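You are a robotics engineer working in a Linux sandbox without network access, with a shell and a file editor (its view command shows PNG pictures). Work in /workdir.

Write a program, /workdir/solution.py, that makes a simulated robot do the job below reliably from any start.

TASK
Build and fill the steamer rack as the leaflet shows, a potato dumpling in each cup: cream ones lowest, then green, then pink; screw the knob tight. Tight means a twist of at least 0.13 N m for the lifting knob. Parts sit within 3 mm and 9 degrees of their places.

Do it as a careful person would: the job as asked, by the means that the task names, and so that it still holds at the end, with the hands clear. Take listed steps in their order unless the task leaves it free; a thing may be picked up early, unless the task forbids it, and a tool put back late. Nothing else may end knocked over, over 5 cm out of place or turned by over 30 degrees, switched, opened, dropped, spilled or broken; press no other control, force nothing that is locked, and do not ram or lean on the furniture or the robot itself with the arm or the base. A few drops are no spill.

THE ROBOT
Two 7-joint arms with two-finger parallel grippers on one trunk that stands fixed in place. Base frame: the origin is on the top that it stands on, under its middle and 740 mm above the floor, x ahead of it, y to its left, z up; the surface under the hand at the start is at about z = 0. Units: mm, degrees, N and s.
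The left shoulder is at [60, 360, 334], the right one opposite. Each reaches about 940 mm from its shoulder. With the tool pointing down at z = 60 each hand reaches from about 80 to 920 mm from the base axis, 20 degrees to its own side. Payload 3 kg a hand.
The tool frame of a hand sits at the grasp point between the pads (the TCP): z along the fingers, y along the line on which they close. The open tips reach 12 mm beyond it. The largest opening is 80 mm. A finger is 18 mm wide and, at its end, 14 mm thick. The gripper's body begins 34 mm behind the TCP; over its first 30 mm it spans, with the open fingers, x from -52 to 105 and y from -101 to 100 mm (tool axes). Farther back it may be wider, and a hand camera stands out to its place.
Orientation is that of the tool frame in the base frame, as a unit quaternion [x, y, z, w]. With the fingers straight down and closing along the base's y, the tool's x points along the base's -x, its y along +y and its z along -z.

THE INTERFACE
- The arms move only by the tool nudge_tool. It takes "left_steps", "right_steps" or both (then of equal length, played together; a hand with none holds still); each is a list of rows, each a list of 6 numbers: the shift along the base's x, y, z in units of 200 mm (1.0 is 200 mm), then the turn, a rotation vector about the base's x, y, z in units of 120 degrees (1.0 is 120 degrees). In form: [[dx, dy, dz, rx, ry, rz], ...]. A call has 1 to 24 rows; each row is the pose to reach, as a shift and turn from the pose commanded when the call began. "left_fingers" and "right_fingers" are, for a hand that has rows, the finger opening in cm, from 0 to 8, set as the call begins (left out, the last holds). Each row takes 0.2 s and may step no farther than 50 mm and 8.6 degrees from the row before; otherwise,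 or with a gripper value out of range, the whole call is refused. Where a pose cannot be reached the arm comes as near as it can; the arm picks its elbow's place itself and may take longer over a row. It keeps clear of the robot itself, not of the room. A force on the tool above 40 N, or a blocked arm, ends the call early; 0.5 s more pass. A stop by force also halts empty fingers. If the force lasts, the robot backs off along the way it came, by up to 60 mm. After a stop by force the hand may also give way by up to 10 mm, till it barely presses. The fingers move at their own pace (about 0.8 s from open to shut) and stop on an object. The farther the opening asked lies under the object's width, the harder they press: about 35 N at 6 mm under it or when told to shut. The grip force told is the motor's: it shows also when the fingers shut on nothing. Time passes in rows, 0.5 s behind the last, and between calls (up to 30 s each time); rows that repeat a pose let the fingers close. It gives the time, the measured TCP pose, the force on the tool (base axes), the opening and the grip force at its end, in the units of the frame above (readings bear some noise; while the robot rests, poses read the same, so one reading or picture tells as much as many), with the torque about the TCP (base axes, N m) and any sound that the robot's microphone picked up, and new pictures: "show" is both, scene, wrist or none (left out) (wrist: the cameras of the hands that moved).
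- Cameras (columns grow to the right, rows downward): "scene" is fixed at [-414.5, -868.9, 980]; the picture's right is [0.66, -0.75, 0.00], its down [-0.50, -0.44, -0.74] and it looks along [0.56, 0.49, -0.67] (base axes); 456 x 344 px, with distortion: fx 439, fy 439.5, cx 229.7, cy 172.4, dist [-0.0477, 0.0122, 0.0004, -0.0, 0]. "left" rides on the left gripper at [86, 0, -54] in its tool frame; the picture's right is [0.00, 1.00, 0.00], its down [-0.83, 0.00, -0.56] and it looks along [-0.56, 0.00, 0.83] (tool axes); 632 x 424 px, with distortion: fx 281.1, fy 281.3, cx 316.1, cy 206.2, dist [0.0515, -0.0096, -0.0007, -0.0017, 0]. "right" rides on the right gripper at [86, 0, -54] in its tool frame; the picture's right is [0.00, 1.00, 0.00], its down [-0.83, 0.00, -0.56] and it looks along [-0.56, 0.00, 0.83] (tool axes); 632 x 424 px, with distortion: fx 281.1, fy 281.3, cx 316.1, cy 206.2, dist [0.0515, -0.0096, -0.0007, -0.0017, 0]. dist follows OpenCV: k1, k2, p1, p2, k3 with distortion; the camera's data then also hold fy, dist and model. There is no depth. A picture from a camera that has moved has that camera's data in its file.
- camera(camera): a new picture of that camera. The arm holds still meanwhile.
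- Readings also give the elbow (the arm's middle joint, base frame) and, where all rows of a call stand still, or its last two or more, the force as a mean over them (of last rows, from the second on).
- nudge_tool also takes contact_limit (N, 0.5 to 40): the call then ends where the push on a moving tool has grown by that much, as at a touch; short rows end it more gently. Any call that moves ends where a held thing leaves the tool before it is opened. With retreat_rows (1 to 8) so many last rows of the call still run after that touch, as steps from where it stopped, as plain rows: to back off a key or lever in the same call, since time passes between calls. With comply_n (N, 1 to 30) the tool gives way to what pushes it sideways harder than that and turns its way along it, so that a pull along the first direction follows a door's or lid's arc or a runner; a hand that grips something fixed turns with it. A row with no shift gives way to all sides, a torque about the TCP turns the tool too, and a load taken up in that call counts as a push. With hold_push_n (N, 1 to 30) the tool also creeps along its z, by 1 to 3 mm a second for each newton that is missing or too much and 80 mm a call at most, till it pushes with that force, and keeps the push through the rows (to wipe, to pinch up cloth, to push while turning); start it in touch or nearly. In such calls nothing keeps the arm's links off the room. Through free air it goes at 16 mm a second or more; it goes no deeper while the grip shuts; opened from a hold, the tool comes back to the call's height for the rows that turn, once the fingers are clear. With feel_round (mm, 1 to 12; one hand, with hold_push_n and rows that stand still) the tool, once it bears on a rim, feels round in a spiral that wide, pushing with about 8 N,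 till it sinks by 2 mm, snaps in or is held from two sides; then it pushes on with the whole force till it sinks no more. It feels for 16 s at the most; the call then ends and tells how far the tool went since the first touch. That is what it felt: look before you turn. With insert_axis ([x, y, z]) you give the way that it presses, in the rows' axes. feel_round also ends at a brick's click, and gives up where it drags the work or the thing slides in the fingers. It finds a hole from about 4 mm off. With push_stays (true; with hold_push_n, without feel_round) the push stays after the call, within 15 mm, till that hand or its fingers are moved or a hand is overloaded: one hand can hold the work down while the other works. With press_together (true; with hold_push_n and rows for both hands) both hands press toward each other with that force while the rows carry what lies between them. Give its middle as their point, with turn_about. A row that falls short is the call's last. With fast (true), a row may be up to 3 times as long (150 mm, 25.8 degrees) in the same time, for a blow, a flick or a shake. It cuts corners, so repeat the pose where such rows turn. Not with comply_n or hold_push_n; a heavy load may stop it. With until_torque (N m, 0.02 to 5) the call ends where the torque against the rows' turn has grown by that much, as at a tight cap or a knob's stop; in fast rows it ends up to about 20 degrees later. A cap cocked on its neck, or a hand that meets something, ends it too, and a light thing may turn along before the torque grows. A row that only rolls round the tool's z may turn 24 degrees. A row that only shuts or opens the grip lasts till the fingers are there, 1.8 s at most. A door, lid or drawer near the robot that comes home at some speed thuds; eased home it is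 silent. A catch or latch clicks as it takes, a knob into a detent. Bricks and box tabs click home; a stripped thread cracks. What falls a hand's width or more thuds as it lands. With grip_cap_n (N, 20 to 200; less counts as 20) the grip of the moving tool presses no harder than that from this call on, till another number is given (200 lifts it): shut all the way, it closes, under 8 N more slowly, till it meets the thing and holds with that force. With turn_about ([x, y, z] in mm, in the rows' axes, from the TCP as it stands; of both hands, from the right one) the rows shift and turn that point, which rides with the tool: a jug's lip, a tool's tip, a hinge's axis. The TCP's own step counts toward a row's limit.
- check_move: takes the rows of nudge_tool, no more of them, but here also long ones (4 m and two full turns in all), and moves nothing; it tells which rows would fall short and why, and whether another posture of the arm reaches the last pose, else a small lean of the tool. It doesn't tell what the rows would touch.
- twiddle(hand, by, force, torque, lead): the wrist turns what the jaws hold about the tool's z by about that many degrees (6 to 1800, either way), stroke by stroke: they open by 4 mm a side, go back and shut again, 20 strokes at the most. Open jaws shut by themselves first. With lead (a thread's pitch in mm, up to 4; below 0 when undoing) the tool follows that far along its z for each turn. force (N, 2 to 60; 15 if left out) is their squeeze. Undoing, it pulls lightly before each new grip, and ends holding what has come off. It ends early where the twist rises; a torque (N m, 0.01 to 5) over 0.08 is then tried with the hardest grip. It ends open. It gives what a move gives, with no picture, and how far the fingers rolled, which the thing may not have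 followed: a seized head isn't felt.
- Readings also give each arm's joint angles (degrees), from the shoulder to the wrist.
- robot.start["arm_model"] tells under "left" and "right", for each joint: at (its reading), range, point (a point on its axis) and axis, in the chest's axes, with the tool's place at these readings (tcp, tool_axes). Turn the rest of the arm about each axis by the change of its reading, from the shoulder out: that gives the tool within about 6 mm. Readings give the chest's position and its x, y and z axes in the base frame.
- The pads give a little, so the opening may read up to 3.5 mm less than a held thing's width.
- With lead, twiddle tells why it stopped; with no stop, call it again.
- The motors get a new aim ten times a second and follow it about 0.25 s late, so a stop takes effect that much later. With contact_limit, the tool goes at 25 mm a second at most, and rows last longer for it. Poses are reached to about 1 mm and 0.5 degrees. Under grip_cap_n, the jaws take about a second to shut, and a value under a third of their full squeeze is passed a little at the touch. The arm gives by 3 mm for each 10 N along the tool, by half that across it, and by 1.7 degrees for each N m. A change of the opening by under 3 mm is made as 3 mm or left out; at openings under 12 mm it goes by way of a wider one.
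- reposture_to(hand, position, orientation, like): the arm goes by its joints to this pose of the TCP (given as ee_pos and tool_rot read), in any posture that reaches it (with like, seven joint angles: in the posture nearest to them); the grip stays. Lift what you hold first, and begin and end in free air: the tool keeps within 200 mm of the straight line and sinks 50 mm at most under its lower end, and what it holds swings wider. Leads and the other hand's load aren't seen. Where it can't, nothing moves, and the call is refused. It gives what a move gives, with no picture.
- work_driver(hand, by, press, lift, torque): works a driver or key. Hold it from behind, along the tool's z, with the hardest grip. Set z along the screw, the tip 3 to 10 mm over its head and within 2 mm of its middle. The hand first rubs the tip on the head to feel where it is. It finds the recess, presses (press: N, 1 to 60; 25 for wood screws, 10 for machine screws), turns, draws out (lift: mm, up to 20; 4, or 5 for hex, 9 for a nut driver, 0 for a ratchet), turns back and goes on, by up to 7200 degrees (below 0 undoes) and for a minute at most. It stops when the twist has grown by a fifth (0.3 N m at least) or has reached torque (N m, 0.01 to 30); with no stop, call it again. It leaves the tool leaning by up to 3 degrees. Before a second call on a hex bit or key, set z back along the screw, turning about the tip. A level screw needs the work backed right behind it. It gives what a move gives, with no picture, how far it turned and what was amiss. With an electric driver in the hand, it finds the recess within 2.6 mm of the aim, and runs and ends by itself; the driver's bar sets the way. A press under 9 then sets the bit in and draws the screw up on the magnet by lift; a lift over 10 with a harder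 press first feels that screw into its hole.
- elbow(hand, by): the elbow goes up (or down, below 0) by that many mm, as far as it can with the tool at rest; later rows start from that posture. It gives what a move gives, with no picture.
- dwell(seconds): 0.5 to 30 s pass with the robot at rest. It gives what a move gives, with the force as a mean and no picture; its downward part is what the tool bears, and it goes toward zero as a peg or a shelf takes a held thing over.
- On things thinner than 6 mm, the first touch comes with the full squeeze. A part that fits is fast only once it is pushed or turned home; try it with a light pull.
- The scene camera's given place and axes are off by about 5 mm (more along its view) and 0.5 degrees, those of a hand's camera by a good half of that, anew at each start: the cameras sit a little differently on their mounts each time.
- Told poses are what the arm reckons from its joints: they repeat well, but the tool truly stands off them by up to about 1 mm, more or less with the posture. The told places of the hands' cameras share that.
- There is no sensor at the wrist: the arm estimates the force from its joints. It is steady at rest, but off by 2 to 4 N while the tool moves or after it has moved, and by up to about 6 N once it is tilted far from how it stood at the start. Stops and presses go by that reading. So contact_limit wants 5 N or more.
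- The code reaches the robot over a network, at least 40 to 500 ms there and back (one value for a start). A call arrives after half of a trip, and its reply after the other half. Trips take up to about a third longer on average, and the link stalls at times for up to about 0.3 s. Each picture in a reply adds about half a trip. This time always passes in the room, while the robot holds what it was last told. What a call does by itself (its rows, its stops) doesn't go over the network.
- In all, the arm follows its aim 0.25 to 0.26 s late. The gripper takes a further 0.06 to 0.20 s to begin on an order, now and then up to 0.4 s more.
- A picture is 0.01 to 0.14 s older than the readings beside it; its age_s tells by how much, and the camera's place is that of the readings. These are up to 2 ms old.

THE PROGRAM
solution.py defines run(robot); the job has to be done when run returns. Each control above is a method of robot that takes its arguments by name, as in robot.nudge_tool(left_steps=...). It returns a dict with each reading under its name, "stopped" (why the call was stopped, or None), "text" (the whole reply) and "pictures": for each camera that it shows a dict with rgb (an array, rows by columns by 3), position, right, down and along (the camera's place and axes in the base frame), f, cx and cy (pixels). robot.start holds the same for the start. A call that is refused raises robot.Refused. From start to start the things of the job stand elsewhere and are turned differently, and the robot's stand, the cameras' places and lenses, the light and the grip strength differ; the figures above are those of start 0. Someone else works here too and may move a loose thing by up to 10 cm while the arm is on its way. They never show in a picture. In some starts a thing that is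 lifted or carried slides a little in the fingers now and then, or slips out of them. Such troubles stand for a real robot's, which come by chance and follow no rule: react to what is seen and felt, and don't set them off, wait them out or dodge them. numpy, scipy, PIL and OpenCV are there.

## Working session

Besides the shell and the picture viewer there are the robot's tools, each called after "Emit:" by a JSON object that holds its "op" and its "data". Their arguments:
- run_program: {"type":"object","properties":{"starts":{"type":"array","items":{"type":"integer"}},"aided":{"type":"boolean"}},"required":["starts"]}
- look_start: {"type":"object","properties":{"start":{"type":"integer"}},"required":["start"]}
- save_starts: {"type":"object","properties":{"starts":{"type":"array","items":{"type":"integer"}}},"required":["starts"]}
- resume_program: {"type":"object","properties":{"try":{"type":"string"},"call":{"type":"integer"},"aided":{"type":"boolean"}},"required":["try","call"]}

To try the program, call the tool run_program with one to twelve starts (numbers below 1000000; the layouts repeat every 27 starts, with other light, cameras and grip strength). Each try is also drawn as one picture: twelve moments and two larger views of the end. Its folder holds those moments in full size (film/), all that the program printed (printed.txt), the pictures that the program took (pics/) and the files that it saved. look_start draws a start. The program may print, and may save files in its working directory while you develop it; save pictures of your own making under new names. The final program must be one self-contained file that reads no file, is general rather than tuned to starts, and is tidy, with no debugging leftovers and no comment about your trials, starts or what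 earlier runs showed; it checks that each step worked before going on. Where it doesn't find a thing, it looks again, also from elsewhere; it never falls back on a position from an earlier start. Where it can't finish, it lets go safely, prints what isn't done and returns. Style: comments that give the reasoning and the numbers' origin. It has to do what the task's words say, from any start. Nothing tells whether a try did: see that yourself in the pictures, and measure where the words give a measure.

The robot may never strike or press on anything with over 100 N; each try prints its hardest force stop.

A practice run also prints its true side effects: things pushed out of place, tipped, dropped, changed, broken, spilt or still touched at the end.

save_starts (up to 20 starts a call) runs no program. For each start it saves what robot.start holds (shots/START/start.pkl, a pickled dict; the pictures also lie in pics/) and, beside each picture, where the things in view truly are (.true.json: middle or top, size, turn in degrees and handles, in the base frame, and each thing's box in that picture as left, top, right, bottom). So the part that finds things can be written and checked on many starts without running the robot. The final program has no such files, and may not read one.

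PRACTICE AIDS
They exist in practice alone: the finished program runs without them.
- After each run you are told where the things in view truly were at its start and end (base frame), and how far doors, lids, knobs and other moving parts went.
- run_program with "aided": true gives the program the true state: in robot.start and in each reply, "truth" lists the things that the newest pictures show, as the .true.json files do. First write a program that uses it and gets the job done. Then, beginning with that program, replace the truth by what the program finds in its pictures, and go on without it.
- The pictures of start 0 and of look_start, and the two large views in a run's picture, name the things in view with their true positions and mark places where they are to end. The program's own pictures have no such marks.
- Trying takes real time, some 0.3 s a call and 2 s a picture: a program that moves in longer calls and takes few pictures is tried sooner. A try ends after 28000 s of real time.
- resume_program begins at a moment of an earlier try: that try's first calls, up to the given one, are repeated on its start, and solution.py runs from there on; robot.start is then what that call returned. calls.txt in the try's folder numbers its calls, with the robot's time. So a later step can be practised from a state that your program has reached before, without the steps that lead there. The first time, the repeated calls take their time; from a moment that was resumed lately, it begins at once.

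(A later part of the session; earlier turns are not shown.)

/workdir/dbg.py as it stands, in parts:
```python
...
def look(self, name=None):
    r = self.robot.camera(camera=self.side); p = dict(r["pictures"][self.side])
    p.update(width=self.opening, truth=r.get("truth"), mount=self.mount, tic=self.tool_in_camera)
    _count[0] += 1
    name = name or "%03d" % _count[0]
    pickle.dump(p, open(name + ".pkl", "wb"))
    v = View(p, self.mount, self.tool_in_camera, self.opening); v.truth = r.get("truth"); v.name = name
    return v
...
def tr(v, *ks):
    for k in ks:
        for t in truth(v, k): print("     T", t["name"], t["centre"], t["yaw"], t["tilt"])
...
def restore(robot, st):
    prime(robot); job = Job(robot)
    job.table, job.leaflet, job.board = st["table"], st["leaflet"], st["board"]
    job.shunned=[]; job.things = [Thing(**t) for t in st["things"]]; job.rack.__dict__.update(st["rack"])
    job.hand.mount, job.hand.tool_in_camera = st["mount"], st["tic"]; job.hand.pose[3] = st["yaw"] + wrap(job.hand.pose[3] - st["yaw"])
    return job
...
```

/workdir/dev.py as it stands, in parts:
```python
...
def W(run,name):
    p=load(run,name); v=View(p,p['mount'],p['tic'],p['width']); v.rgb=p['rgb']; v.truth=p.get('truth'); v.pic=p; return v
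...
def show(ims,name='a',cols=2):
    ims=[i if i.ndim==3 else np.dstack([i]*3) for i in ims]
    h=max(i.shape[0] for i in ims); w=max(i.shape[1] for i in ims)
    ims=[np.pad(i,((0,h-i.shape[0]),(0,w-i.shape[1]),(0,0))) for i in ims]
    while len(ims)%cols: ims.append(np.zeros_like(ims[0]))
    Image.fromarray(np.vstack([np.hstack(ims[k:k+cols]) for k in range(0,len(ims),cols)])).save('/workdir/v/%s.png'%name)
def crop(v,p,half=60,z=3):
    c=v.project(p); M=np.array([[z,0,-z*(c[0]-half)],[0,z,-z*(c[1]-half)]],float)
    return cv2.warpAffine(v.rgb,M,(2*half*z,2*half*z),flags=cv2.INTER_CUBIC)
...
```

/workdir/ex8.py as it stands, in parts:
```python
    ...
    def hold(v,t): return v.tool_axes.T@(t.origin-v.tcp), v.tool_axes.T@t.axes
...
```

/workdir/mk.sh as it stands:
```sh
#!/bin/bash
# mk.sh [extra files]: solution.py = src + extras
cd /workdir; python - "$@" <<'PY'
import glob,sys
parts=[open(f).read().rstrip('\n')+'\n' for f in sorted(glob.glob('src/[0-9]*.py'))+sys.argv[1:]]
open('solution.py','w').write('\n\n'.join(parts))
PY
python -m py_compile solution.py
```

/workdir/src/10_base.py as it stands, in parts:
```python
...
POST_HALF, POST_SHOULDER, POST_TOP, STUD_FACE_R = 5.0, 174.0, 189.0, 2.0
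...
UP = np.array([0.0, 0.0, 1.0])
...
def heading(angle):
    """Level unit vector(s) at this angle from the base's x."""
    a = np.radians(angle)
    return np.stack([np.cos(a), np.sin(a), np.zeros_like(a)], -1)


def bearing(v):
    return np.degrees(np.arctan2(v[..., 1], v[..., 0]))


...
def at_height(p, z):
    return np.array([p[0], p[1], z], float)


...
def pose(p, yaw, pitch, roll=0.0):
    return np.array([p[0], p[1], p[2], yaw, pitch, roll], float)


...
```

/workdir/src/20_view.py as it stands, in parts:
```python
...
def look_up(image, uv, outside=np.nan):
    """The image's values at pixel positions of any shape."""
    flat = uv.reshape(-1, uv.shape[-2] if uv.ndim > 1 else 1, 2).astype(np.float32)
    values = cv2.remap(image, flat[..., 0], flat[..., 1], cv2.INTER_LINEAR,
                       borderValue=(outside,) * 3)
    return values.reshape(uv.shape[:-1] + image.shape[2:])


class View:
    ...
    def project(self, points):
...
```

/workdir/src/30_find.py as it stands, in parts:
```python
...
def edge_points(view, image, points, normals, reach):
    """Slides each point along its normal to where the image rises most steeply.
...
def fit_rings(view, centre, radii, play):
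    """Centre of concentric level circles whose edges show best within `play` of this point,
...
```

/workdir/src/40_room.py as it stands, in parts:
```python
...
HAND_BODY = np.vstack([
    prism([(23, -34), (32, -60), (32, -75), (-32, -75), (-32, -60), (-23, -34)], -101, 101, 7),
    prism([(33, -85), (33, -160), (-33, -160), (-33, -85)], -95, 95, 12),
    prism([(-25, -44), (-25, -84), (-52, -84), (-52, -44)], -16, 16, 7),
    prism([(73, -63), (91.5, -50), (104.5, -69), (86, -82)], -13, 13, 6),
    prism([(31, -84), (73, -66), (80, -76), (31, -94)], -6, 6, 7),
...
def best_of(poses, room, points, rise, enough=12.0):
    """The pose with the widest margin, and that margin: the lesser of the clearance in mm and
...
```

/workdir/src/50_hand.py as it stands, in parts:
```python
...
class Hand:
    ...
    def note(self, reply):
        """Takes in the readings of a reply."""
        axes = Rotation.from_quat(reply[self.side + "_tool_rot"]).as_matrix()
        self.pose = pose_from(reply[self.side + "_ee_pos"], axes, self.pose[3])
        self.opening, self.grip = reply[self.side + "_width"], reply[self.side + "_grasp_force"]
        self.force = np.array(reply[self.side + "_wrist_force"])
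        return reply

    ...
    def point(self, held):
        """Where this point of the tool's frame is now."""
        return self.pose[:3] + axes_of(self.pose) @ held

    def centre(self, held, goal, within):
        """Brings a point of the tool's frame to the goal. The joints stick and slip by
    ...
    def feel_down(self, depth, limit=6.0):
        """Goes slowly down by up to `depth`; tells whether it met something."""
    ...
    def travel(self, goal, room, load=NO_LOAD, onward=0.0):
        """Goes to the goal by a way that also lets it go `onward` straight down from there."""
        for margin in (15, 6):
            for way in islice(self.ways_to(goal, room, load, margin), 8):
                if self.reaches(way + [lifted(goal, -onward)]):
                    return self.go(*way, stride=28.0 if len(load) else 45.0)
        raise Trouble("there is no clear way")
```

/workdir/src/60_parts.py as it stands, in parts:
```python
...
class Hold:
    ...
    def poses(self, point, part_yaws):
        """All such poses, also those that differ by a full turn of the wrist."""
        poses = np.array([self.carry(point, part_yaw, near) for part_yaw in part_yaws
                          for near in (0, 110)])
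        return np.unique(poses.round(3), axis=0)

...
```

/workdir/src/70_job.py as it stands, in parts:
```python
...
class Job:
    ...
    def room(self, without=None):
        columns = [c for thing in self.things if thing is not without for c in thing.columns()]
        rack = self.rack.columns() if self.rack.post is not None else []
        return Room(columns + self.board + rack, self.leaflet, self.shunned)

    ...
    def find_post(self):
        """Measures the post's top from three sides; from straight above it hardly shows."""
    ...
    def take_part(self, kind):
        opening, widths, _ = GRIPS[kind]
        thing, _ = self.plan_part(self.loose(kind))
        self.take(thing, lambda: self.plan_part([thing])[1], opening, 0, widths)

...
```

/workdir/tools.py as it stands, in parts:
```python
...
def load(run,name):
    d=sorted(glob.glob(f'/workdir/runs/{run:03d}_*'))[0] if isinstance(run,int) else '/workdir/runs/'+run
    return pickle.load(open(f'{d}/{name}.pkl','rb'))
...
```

```bash
cd /workdir && grep -nE "^[0-9]+ (tube|tray|cream|green|pink)" runs/022_start29/printed.txt | awk '{printf "%s %s c%s p%s; ", $1,$2,$4,$6}'; ls -l --time-style=full-iso runs/022_start29/001.pkl runs/022_start29/133.pkl runs/022_start29/film.png| cut -c30-; python - <<'EOF'
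from dev import *
P=np.array([395.5,-217,0])
v=W('022_start29','095'); print([(t['name'],t['centre']) for t in v.truth if 'tube' in t['name']],v.tcp)
EOF
```

```text
2:0 tray c26 p9; 18:1 tube c82 p23; 37:2 cream c108 p29; 47:3 cream c128 p34; 57:4 cream c150 p39; 67:5 cream c171 p44; 77:6 tray c192 p49; 91:7 tube c237 p59; 110:8 green c264 p65; 120:9 green c285 p70; 130:10 green c305 p75; 140:11 green c325 p80; 150:12 tray c346 p85; 163:13 tube c386 p94; 165:14 tube c399 p98; 184:15 pink c423 p104; 194:16 pink c443 p109; 204:17 pink c464 p114; 214:18 pink c485 p119; 891 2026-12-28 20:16:52.965416776 +0000 runs/022_start29/001.pkl
891 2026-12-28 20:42:40.780023229 +0000 runs/022_start29/133.pkl
754 1970-01-01 00:00:00.000000000 +0000 runs/022_start29/film.png
[('spacer tube', [181.0, -142.0, 14.0]), ('spacer tube', [396.0, -217.0, 56.0])] [ 180.79 -140.01   54.34]
```

```bash
cd /workdir && python - <<'EOF'
import os,numpy as np
R='runs/022_start29/'
calls=[l.split() for l in open(R+'calls.txt') if l[0].isdigit()]
cam=[(int(c[0]),float(c[1])) for c in calls if c[3]=='camera']
from collections import Counter; print(Counter(c[3] for c in calls))
t=[os.path.getmtime(R+'%03d.pkl'%(k+1)) for k in range(133)]
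for k in range(0,133,10): print(k,cam[k],round(t[k]-t[0]))
A=np.array([[cam[k+1][0]-cam[k][0]-1,cam[k+1][1]-cam[k][1],1] for k in range(132)]); print(np.linalg.lstsq(A,np.diff(t),rcond=None)[0])
from dev import *
P=np.array([395.5,-217,0])
v=W('022_start29','095')
show([crop(v,[181,-142,28],70),crop(W('022_start29','029'),P+[0,0,70],70),crop(W('022_start29','065'),P+[0,0,116],70),crop(W('022_start29','104'),P+[0,0,162],70),crop(W('022_start29','133'),P+[0,0,174],70),crop(W('022_start29','130'),P+[0,0,189],70)],cols=3)
EOF
```

```text
Counter({'nudge_tool': 341, 'camera': 133, 'check_move': 71})
0 (4, 7.3) 0
10 (39, 61.7) 88
20 (72, 96.6) 151
30 (117, 177.3) 314
40 (159, 247.6) 452
50 (198, 307.0) 566
60 (246, 375.3) 702
70 (289, 449.0) 836
80 (330, 513.9) 940
90 (368, 566.9) 1040
100 (411, 637.4) 1168
110 (453, 706.2) 1294
120 (495, 770.9) 1398
130 (533, 821.8) 1499
[ 0.25012009  1.8162404  -0.53271779]
```

View /workdir/v/a.png

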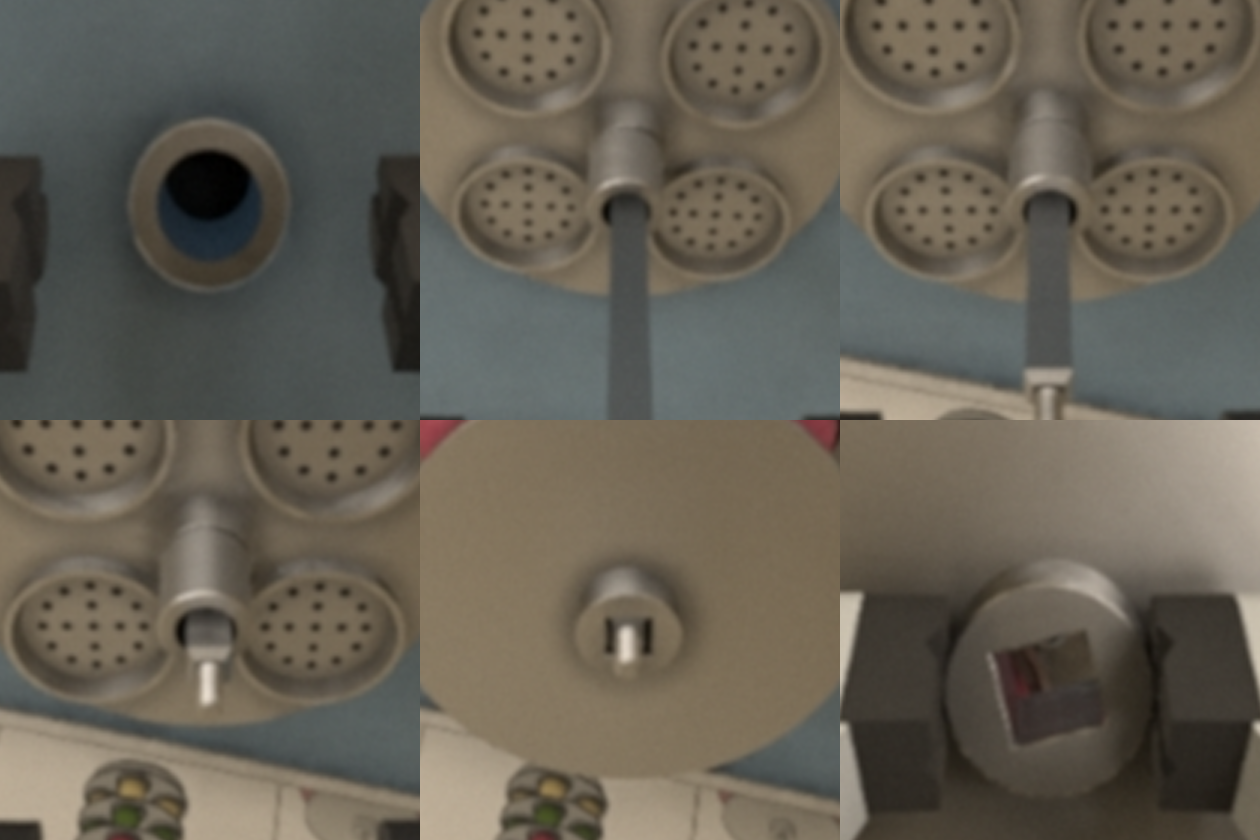

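```bash
cd /workdir
cat > t7.py <<'EOF'
from dev import *
def gap_dark(view, top, way):
    side=heading(way+90); out=[]
    for s in (1,-1):
        line=top+s*np.arange(4.5,11.1,0.25)[:,None]*side
        g=look_up(view.grey,view.project(line))
        out.append(g[-11:].max()-g[:12].min())
    return np.array(out)
for n,z,k in (('029',70,1),('065',116,7),('104',162,14)):
    v=W('022_start29',n); st=pickle.load(open('runs/022_start29/state%02d.pkl'%(k+1),'rb'))['rack']
    print(n,[gap_dark(v,at_height(st['post'],z+d),st['yaw']-90) for d in (-28,-12,-6,-3,0,3,6,12,24)])
v=W('022_start29','095'); print(fit_rings(v,np.array([184,-139,28.]),(7.5,11.25),6),fit_rings(v,np.array([204,-119,28.]),(7.5,11.25),6))
EOF
python t7.py
cat > ex11.py <<'EOF'
def run(robot):
    job=restore(robot,pickle.load(open('/workdir/runs/018_start29/state01.pkl','rb'))); H=job.hand
    job.find_post(); r=job.rack
    job.take_part('knob')
    q,_=best_of(job.hold.poses(at_height(r.post,POST_TOP+6),np.arange(0,360,10.)),job.room(),HAND_BODY,20); print(q)
    job.travel(q); H.look(); H.centre(job.hold.at,at_height(r.post,POST_TOP+3),0.4)
    def st(tag,rep=None):
        print(tag,H.point(job.hold.at)-r.post,H.pose[3],H.force,H.opening,H.grip,rep and rep['right_moment'],rep and rep['text'].split('t:')[0][:420])
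    st('over'); print(H.feel_down(12)); st('down'); H.look()
    rep=H.note(robot.nudge_tool(right_steps=[[0]*6]*3,hold_push_n=6,feel_round=3)); st('felt',rep); H.look()
    for k in range(3):
        rep=H.note(robot.twiddle(hand='right',by=720,force=20,torque=0.2,lead=0.8)); st('tw',rep); v=H.look(); tr(v,'knob','foot')
    print(rep['text'][:1500])
EOF
./mk.sh dbg.py ex11.py
```

```text
029 [array([0.13, 0.01], dtype=float32), array([ 0.42, -0.  ], dtype=float32), array([0.17, 0.29], dtype=float32), array([0.09, 0.78], dtype=float32), array([0.05, 1.06], dtype=float32), array([0.02, 0.68], dtype=float32), array([0.02, 0.06], dtype=float32), array([ 0.03, -0.04], dtype=float32), array([ 0.03, -0.01], dtype=float32)]
065 [array([0.08, 0.  ], dtype=float32), array([0.47, 0.01], dtype=float32), array([0.17, 0.01], dtype=float32), array([0.09, 0.58], dtype=float32), array([0.06, 1.05], dtype=float32), array([0.01, 0.94], dtype=float32), array([0.03, 0.08], dtype=float32), array([ 0.02, -0.02], dtype=float32), array([-0.01,  0.01], dtype=float32)]
104 [array([ 0.21, -0.01], dtype=float32), array([0.52, 0.  ], dtype=float32), array([0.47, 0.07], dtype=float32), array([0.51, 0.77], dtype=float32), array([0.51, 1.13], dtype=float32), array([0.38, 0.81], dtype=float32), array([ 0.29, -0.17], dtype=float32), array([ 0.05, -0.05], dtype=float32), array([-0.1 ,  0.01], dtype=float32)]
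(array([ 181.14, -141.44,   20.48]), np.float64(2.368798086982237)) (array([ 207.95, -118.91,   34.26]), np.float64(2.0654003787864217))
```

Emit:
{"op": "resume_program", "data": {"try": "018_start29", "call": 14, "aided": true}}

```text
start 29: the program ran to its end; ended at 225 s after 36 calls; force stops 0; side effects: none; picture: runs/023_start29/film.png
truly, at the start (base frame, mm): steamer foot middle [348.0, -232.0, 94.0], turned -95.0 degrees; plain dumpling middle [224.0, -610.0, 25.0], turned -89.0 degrees; plain dumpling middle [368.0, -606.0, 25.0], turned -89.0 degrees; plain dumpling middle [296.0, -608.0, 25.0], turned -89.0 degrees; plain dumpling middle [221.0, -474.0, 25.0], turned -89.0 degrees; steamer tray middle [244.0, -24.0, 9.0], turned -81.0 degrees; spacer tube middle [181.0, -142.0, 14.0], turned -81.0 degrees; spinach dumpling middle [366.0, -538.0, 25.0], turned -89.0 degrees; spinach dumpling middle [363.0, -402.0, 25.0], turned -89.0 degrees; spinach dumpling middle [223.0, -542.0, 25.0], turned -89.0 degrees; spinach dumpling middle [295.0, -540.0, 25.0], turned -89.0 degrees; steamer tray middle [449.0, -19.0, 9.0], turned -103.0 degrees; spacer tube middle [225.0, -168.0, 14.0], turned -110.0 degrees; beet dumpling middle [293.0, -472.0, 25.0], turned -89.0 degrees; beet dumpling middle [365.0, -470.0, 25.0], turned -89.0 degrees; beet dumpling middle [220.0, -406.0, 25.0], turned -89.0 degrees
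truly, at the end (base frame, mm): steamer foot middle [347.0, -234.0, 94.0], turned -98.0 degrees; plain dumpling middle [224.0, -610.0, 25.0], turned -89.0 degrees; plain dumpling middle [368.0, -606.0, 25.0], turned -89.0 degrees; plain dumpling middle [296.0, -608.0, 25.0], turned -89.0 degrees; plain dumpling middle [221.0, -474.0, 25.0], turned -89.0 degrees; steamer tray middle [244.0, -24.0, 9.0], turned -81.0 degrees; spacer tube middle [181.0, -142.0, 14.0], turned -81.0 degrees; spinach dumpling middle [366.0, -538.0, 25.0], turned -89.0 degrees; spinach dumpling middle [363.0, -402.0, 25.0], turned -89.0 degrees; spinach dumpling middle [223.0, -542.0, 25.0], turned -89.0 degrees; spinach dumpling middle [295.0, -540.0, 25.0], turned -89.0 degrees; steamer tray middle [449.0, -19.0, 9.0], turned -103.0 degrees; spacer tube middle [225.0, -168.0, 14.0], turned -110.0 degrees; beet dumpling middle [293.0, -472.0, 25.0], turned -89.0 degrees; beet dumpling middle [365.0, -470.0, 25.0], turned -89.0 degrees; beet dumpling middle [220.0, -406.0, 25.0], turned -89.0 degrees
   post [-1.23 -0.17  0.  ] -5.49
   seen knob [ 508.41 -350.55   27.  ] [ 0.24 -0.   27.  ] 0.0
   grip [ 508.41 -350.55   21.     30.      0.      0.  ] [ 0.59 -0.15  0.9 ] 34.5 24.9
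   rings [-3.69 -2.63  1.3 ] 1.77
   in hand [0. 0. 0.] [0. 0. 0.]
[ 349.09 -232.51  216.9    49.8    -0.14   -0.08]
over [ -0.36   0.13 192.2 ] 49.694586258552874 [-0.7 -0.9  1.2] 34.5 24.9 None None
True
down [ -0.06   0.43 188.5 ] 49.694586258552874 [-0.5 -0.4  0.7] 34.5 24.8 None None
felt [ -2.8   -0.39 181.5 ] 49.69374745887902 [-1.  -1.1  2. ] 34.5 25.3 [0.23, -0.11, -0.02] 
tw [ -1.89  -0.22 180.2 ] 48.66507209639988 [-1.8  0.7  0.2] 52.7 0.1 [-0.03, -0.12, 0.07] 
     T steamer foot [347.0, -233.0, 94.0] -96.0 0
tw [ -1.28  -0.86 177.3 ] 47.792859365846 [-2.7 -0.1  1.1] 52.8 0.2 [0.0, -0.2, -0.25] 
     T steamer foot [347.0, -234.0, 94.0] -97.0 0
tw [ -1.56  -2.33 176.  ] 47.17050282666261 [-1.2 -1.1 -0.2] 53.7 0.1 [0.37, 0.06, -0.14] 
     T steamer foot [347.0, -234.0, 94.0] -98.0 0
t: 224.7
left_ee_pos: [379.8, 480.0, 499.7]
left_tool_rot: [0.0, 1.0, -0.001, 0.0]
left_wrist_force: [0.0, 1.3, -0.2]
left_mean force: [0.02, 1.34, -0.22]
left_moment: [-0.27, 0.08, 0.01]
left_width: 80.0
left_grasp_force: 0.0
left_joint angles: [7.9, -41.5, -19.1, 129.3, -12.4, 90.6, -6.7]
left_elbow: [-86.1, 407.9, 621.9]
right_ee_pos: [347.2, -234.3, 197.9]
right_tool_rot: [-0.4, 0.916, -0.016, 0.001]
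right_wrist_force: [-1.2, -1.1, -0.2]
right_mean force: [-1.1, -1.11, 0.02]
right_moment: [0.37, 0.06, -0.14]
right_width: 53.7
right_grasp_force: 0.1
right_joint angles: [14.2, -29.6, 12.2, 169.9, 6.7, 39.2, -27.6]
right_elbow: [-27.9, -364.0, 648.9]
chest position: [0.0, 0.1, 334.2]
chest axes: [[1.0, 0.0, 0.0], [0.0, 1.0, 0.0], [0.0, 0.0, 1.0]]
fingers rolled: 720.0
strokes: 6
```

```bash
cd /workdir; python - <<'EOF'
from dev import *
R='023_start29'
v=W(R,'004'); ims=[crop(v,[508.4,-350.5,24],70)]
for n in ('005','006','007','008','011'):
    v=W(R,n); ims.append(crop(v,v.tcp-[0,0,6],70)); print(n,v.tcp)
show([(255*(i/255.)**0.6).astype(np.uint8) for i in ims],cols=3)
EOF
tail -22 runs/023_start29/calls.txt | tr '\n' ';'
```

```text
005 [ 508.24 -351.05   56.41]
006 [ 348.33 -233.05  217.84]
007 [ 348.87 -233.    210.44]
008 [ 346.24 -233.51  203.45]
011 [ 346.87 -234.91  198.03]
29 42.4 s camera;30 44.2 s nudge_tool;31 46.3 s nudge_tool;32 47.8 s nudge_tool;33 49.6 s nudge_tool;34 49.8 s camera;35 50.2 s check_move;36 54.5 s nudge_tool;37 54.6 s camera;38 56.0 s nudge_tool;39 57.3 s nudge_tool;40 58.5 s nudge_tool;41 60.2 s nudge_tool;42 60.4 s camera;43 65.5 s nudge_tool;44 65.7 s camera;45 117.3 s twiddle;46 117.4 s camera;47 170.8 s twiddle;48 171.0 s camera;49 224.7 s twiddle;50 224.8 s camera;
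```

View /workdir/v/a.png

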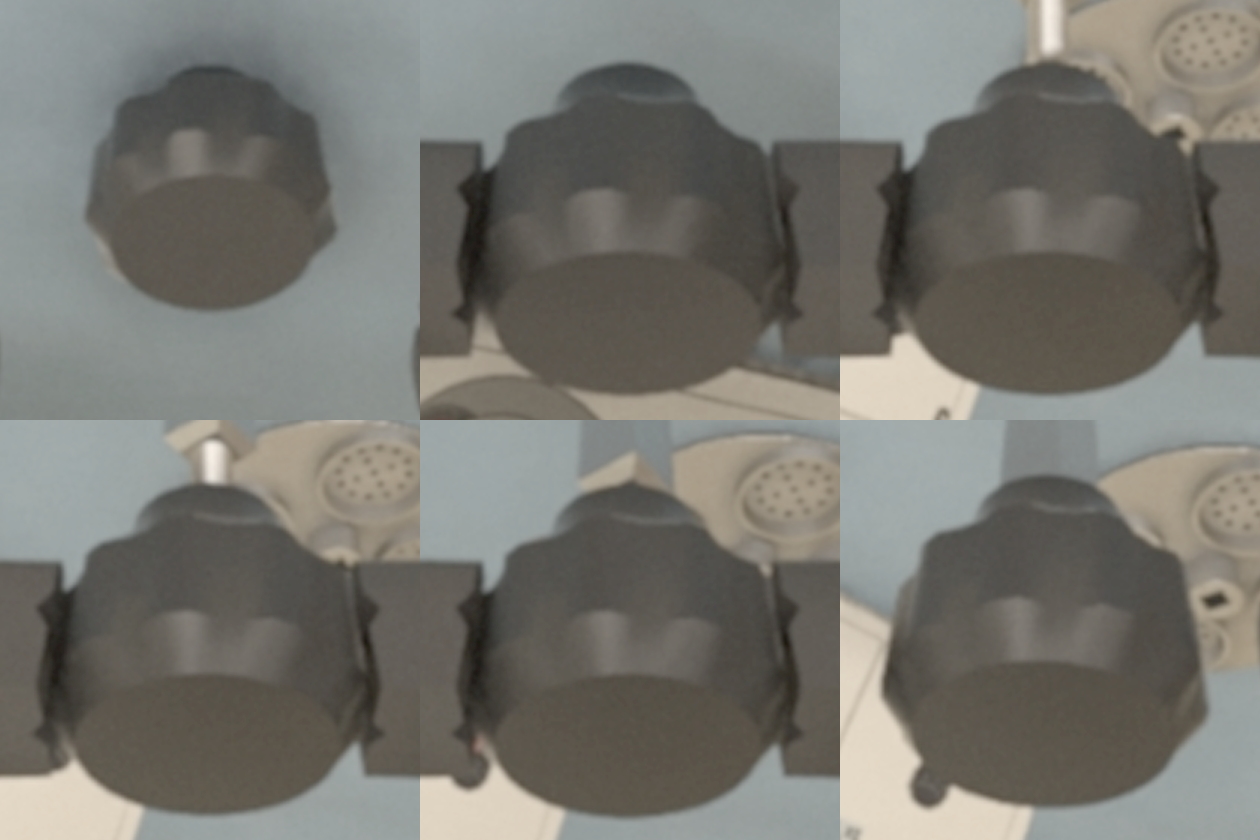

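```bash
cd /workdir
cat > t7.py <<'EOF'
from dev import *
R='023_start29'
for n in ('004','005','006','007','008','009','010','011'):
    v=W(R,n); f=v.tool_axes[:,0]; f=at_height(f,0)
    base=v.tcp-[0,0,21.9] if n!='004' else np.array([508.4,-350.5,0])
    out=[]
    for r,z,mid,span,reach in ((10,0,0,30,6),(14.5,28,180,40,5),(14.5,28,0,40,5)):
        N=heading(bearing(f)+mid+np.linspace(-span,span,15))
        img=v.light if mid==180 or z==0 else -v.light
        p,met=edge_points(v,img,base+[0,0,z]+r*N,N,reach)
        fit=least_squares(lambda x:np.hypot(*(p[:,:2]-x).T)-r,base[:2],loss='cauchy',f_scale=.2)
        d=at_height(fit.x,0)-at_height(base,0); out.append((round(d@f,2),round(d@np.cross(UP,f),2),len(p),round(np.abs(fit.fun).mean(),2)))
    print(n,v.tcp,[tuple(float(a) for a in o) for o in out], 'post in hand',round((np.array([348.5,-232.6,0])-at_height(v.tcp,0))@f,2))
EOF
python t7.py
```

```text
004 [ 507.99 -351.27   53.32] [(-2.76, -0.28, 15.0, 0.05), (-2.33, -0.21, 15.0, 0.08), (-0.8, 2.22, 15.0, 2.68)] post in hand 77.5
005 [ 508.24 -351.05   56.41] [(-2.58, 0.28, 15.0, 0.05), (-2.19, 0.21, 14.0, 0.15), (1.07, 0.47, 11.0, 1.27)] post in hand 79.61
006 [ 348.33 -233.05  217.84] [(-2.48, 0.16, 15.0, 0.35), (-2.13, 0.11, 15.0, 0.07), (1.84, 0.99, 11.0, 1.09)] post in hand -0.45
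007 [ 348.87 -233.    210.44] [(-2.53, 0.18, 15.0, 0.51), (-2.15, 0.11, 15.0, 0.05), (0.44, 1.64, 10.0, 1.22)] post in hand -0.06
008 [ 346.24 -233.51  203.45] [(-2.8, 0.27, 15.0, 0.22), (-30.39, 1.53, 15.0, 2.48), (1.54, -1.93, 11.0, 1.44)] post in hand -2.16
009 [ 347.07 -233.49  202.34] [(-0.5, 0.21, 15.0, 0.04), (0.69, 0.33, 15.0, 0.08), (26.64, -3.85, 14.0, 2.45)] post in hand -1.61
010 [ 347.19 -233.55  199.2 ] [(-1.11, 0.41, 15.0, 0.09), (-1.18, 0.47, 15.0, 0.05), (1.22, 2.0, 15.0, 1.94)] post in hand -1.59
011 [ 346.87 -234.91  198.03] [(-1.09, 0.5, 15.0, 0.02), (-0.3, 0.38, 15.0, 0.06), (2.27, 0.18, 15.0, 1.24)] post in hand -2.8
```

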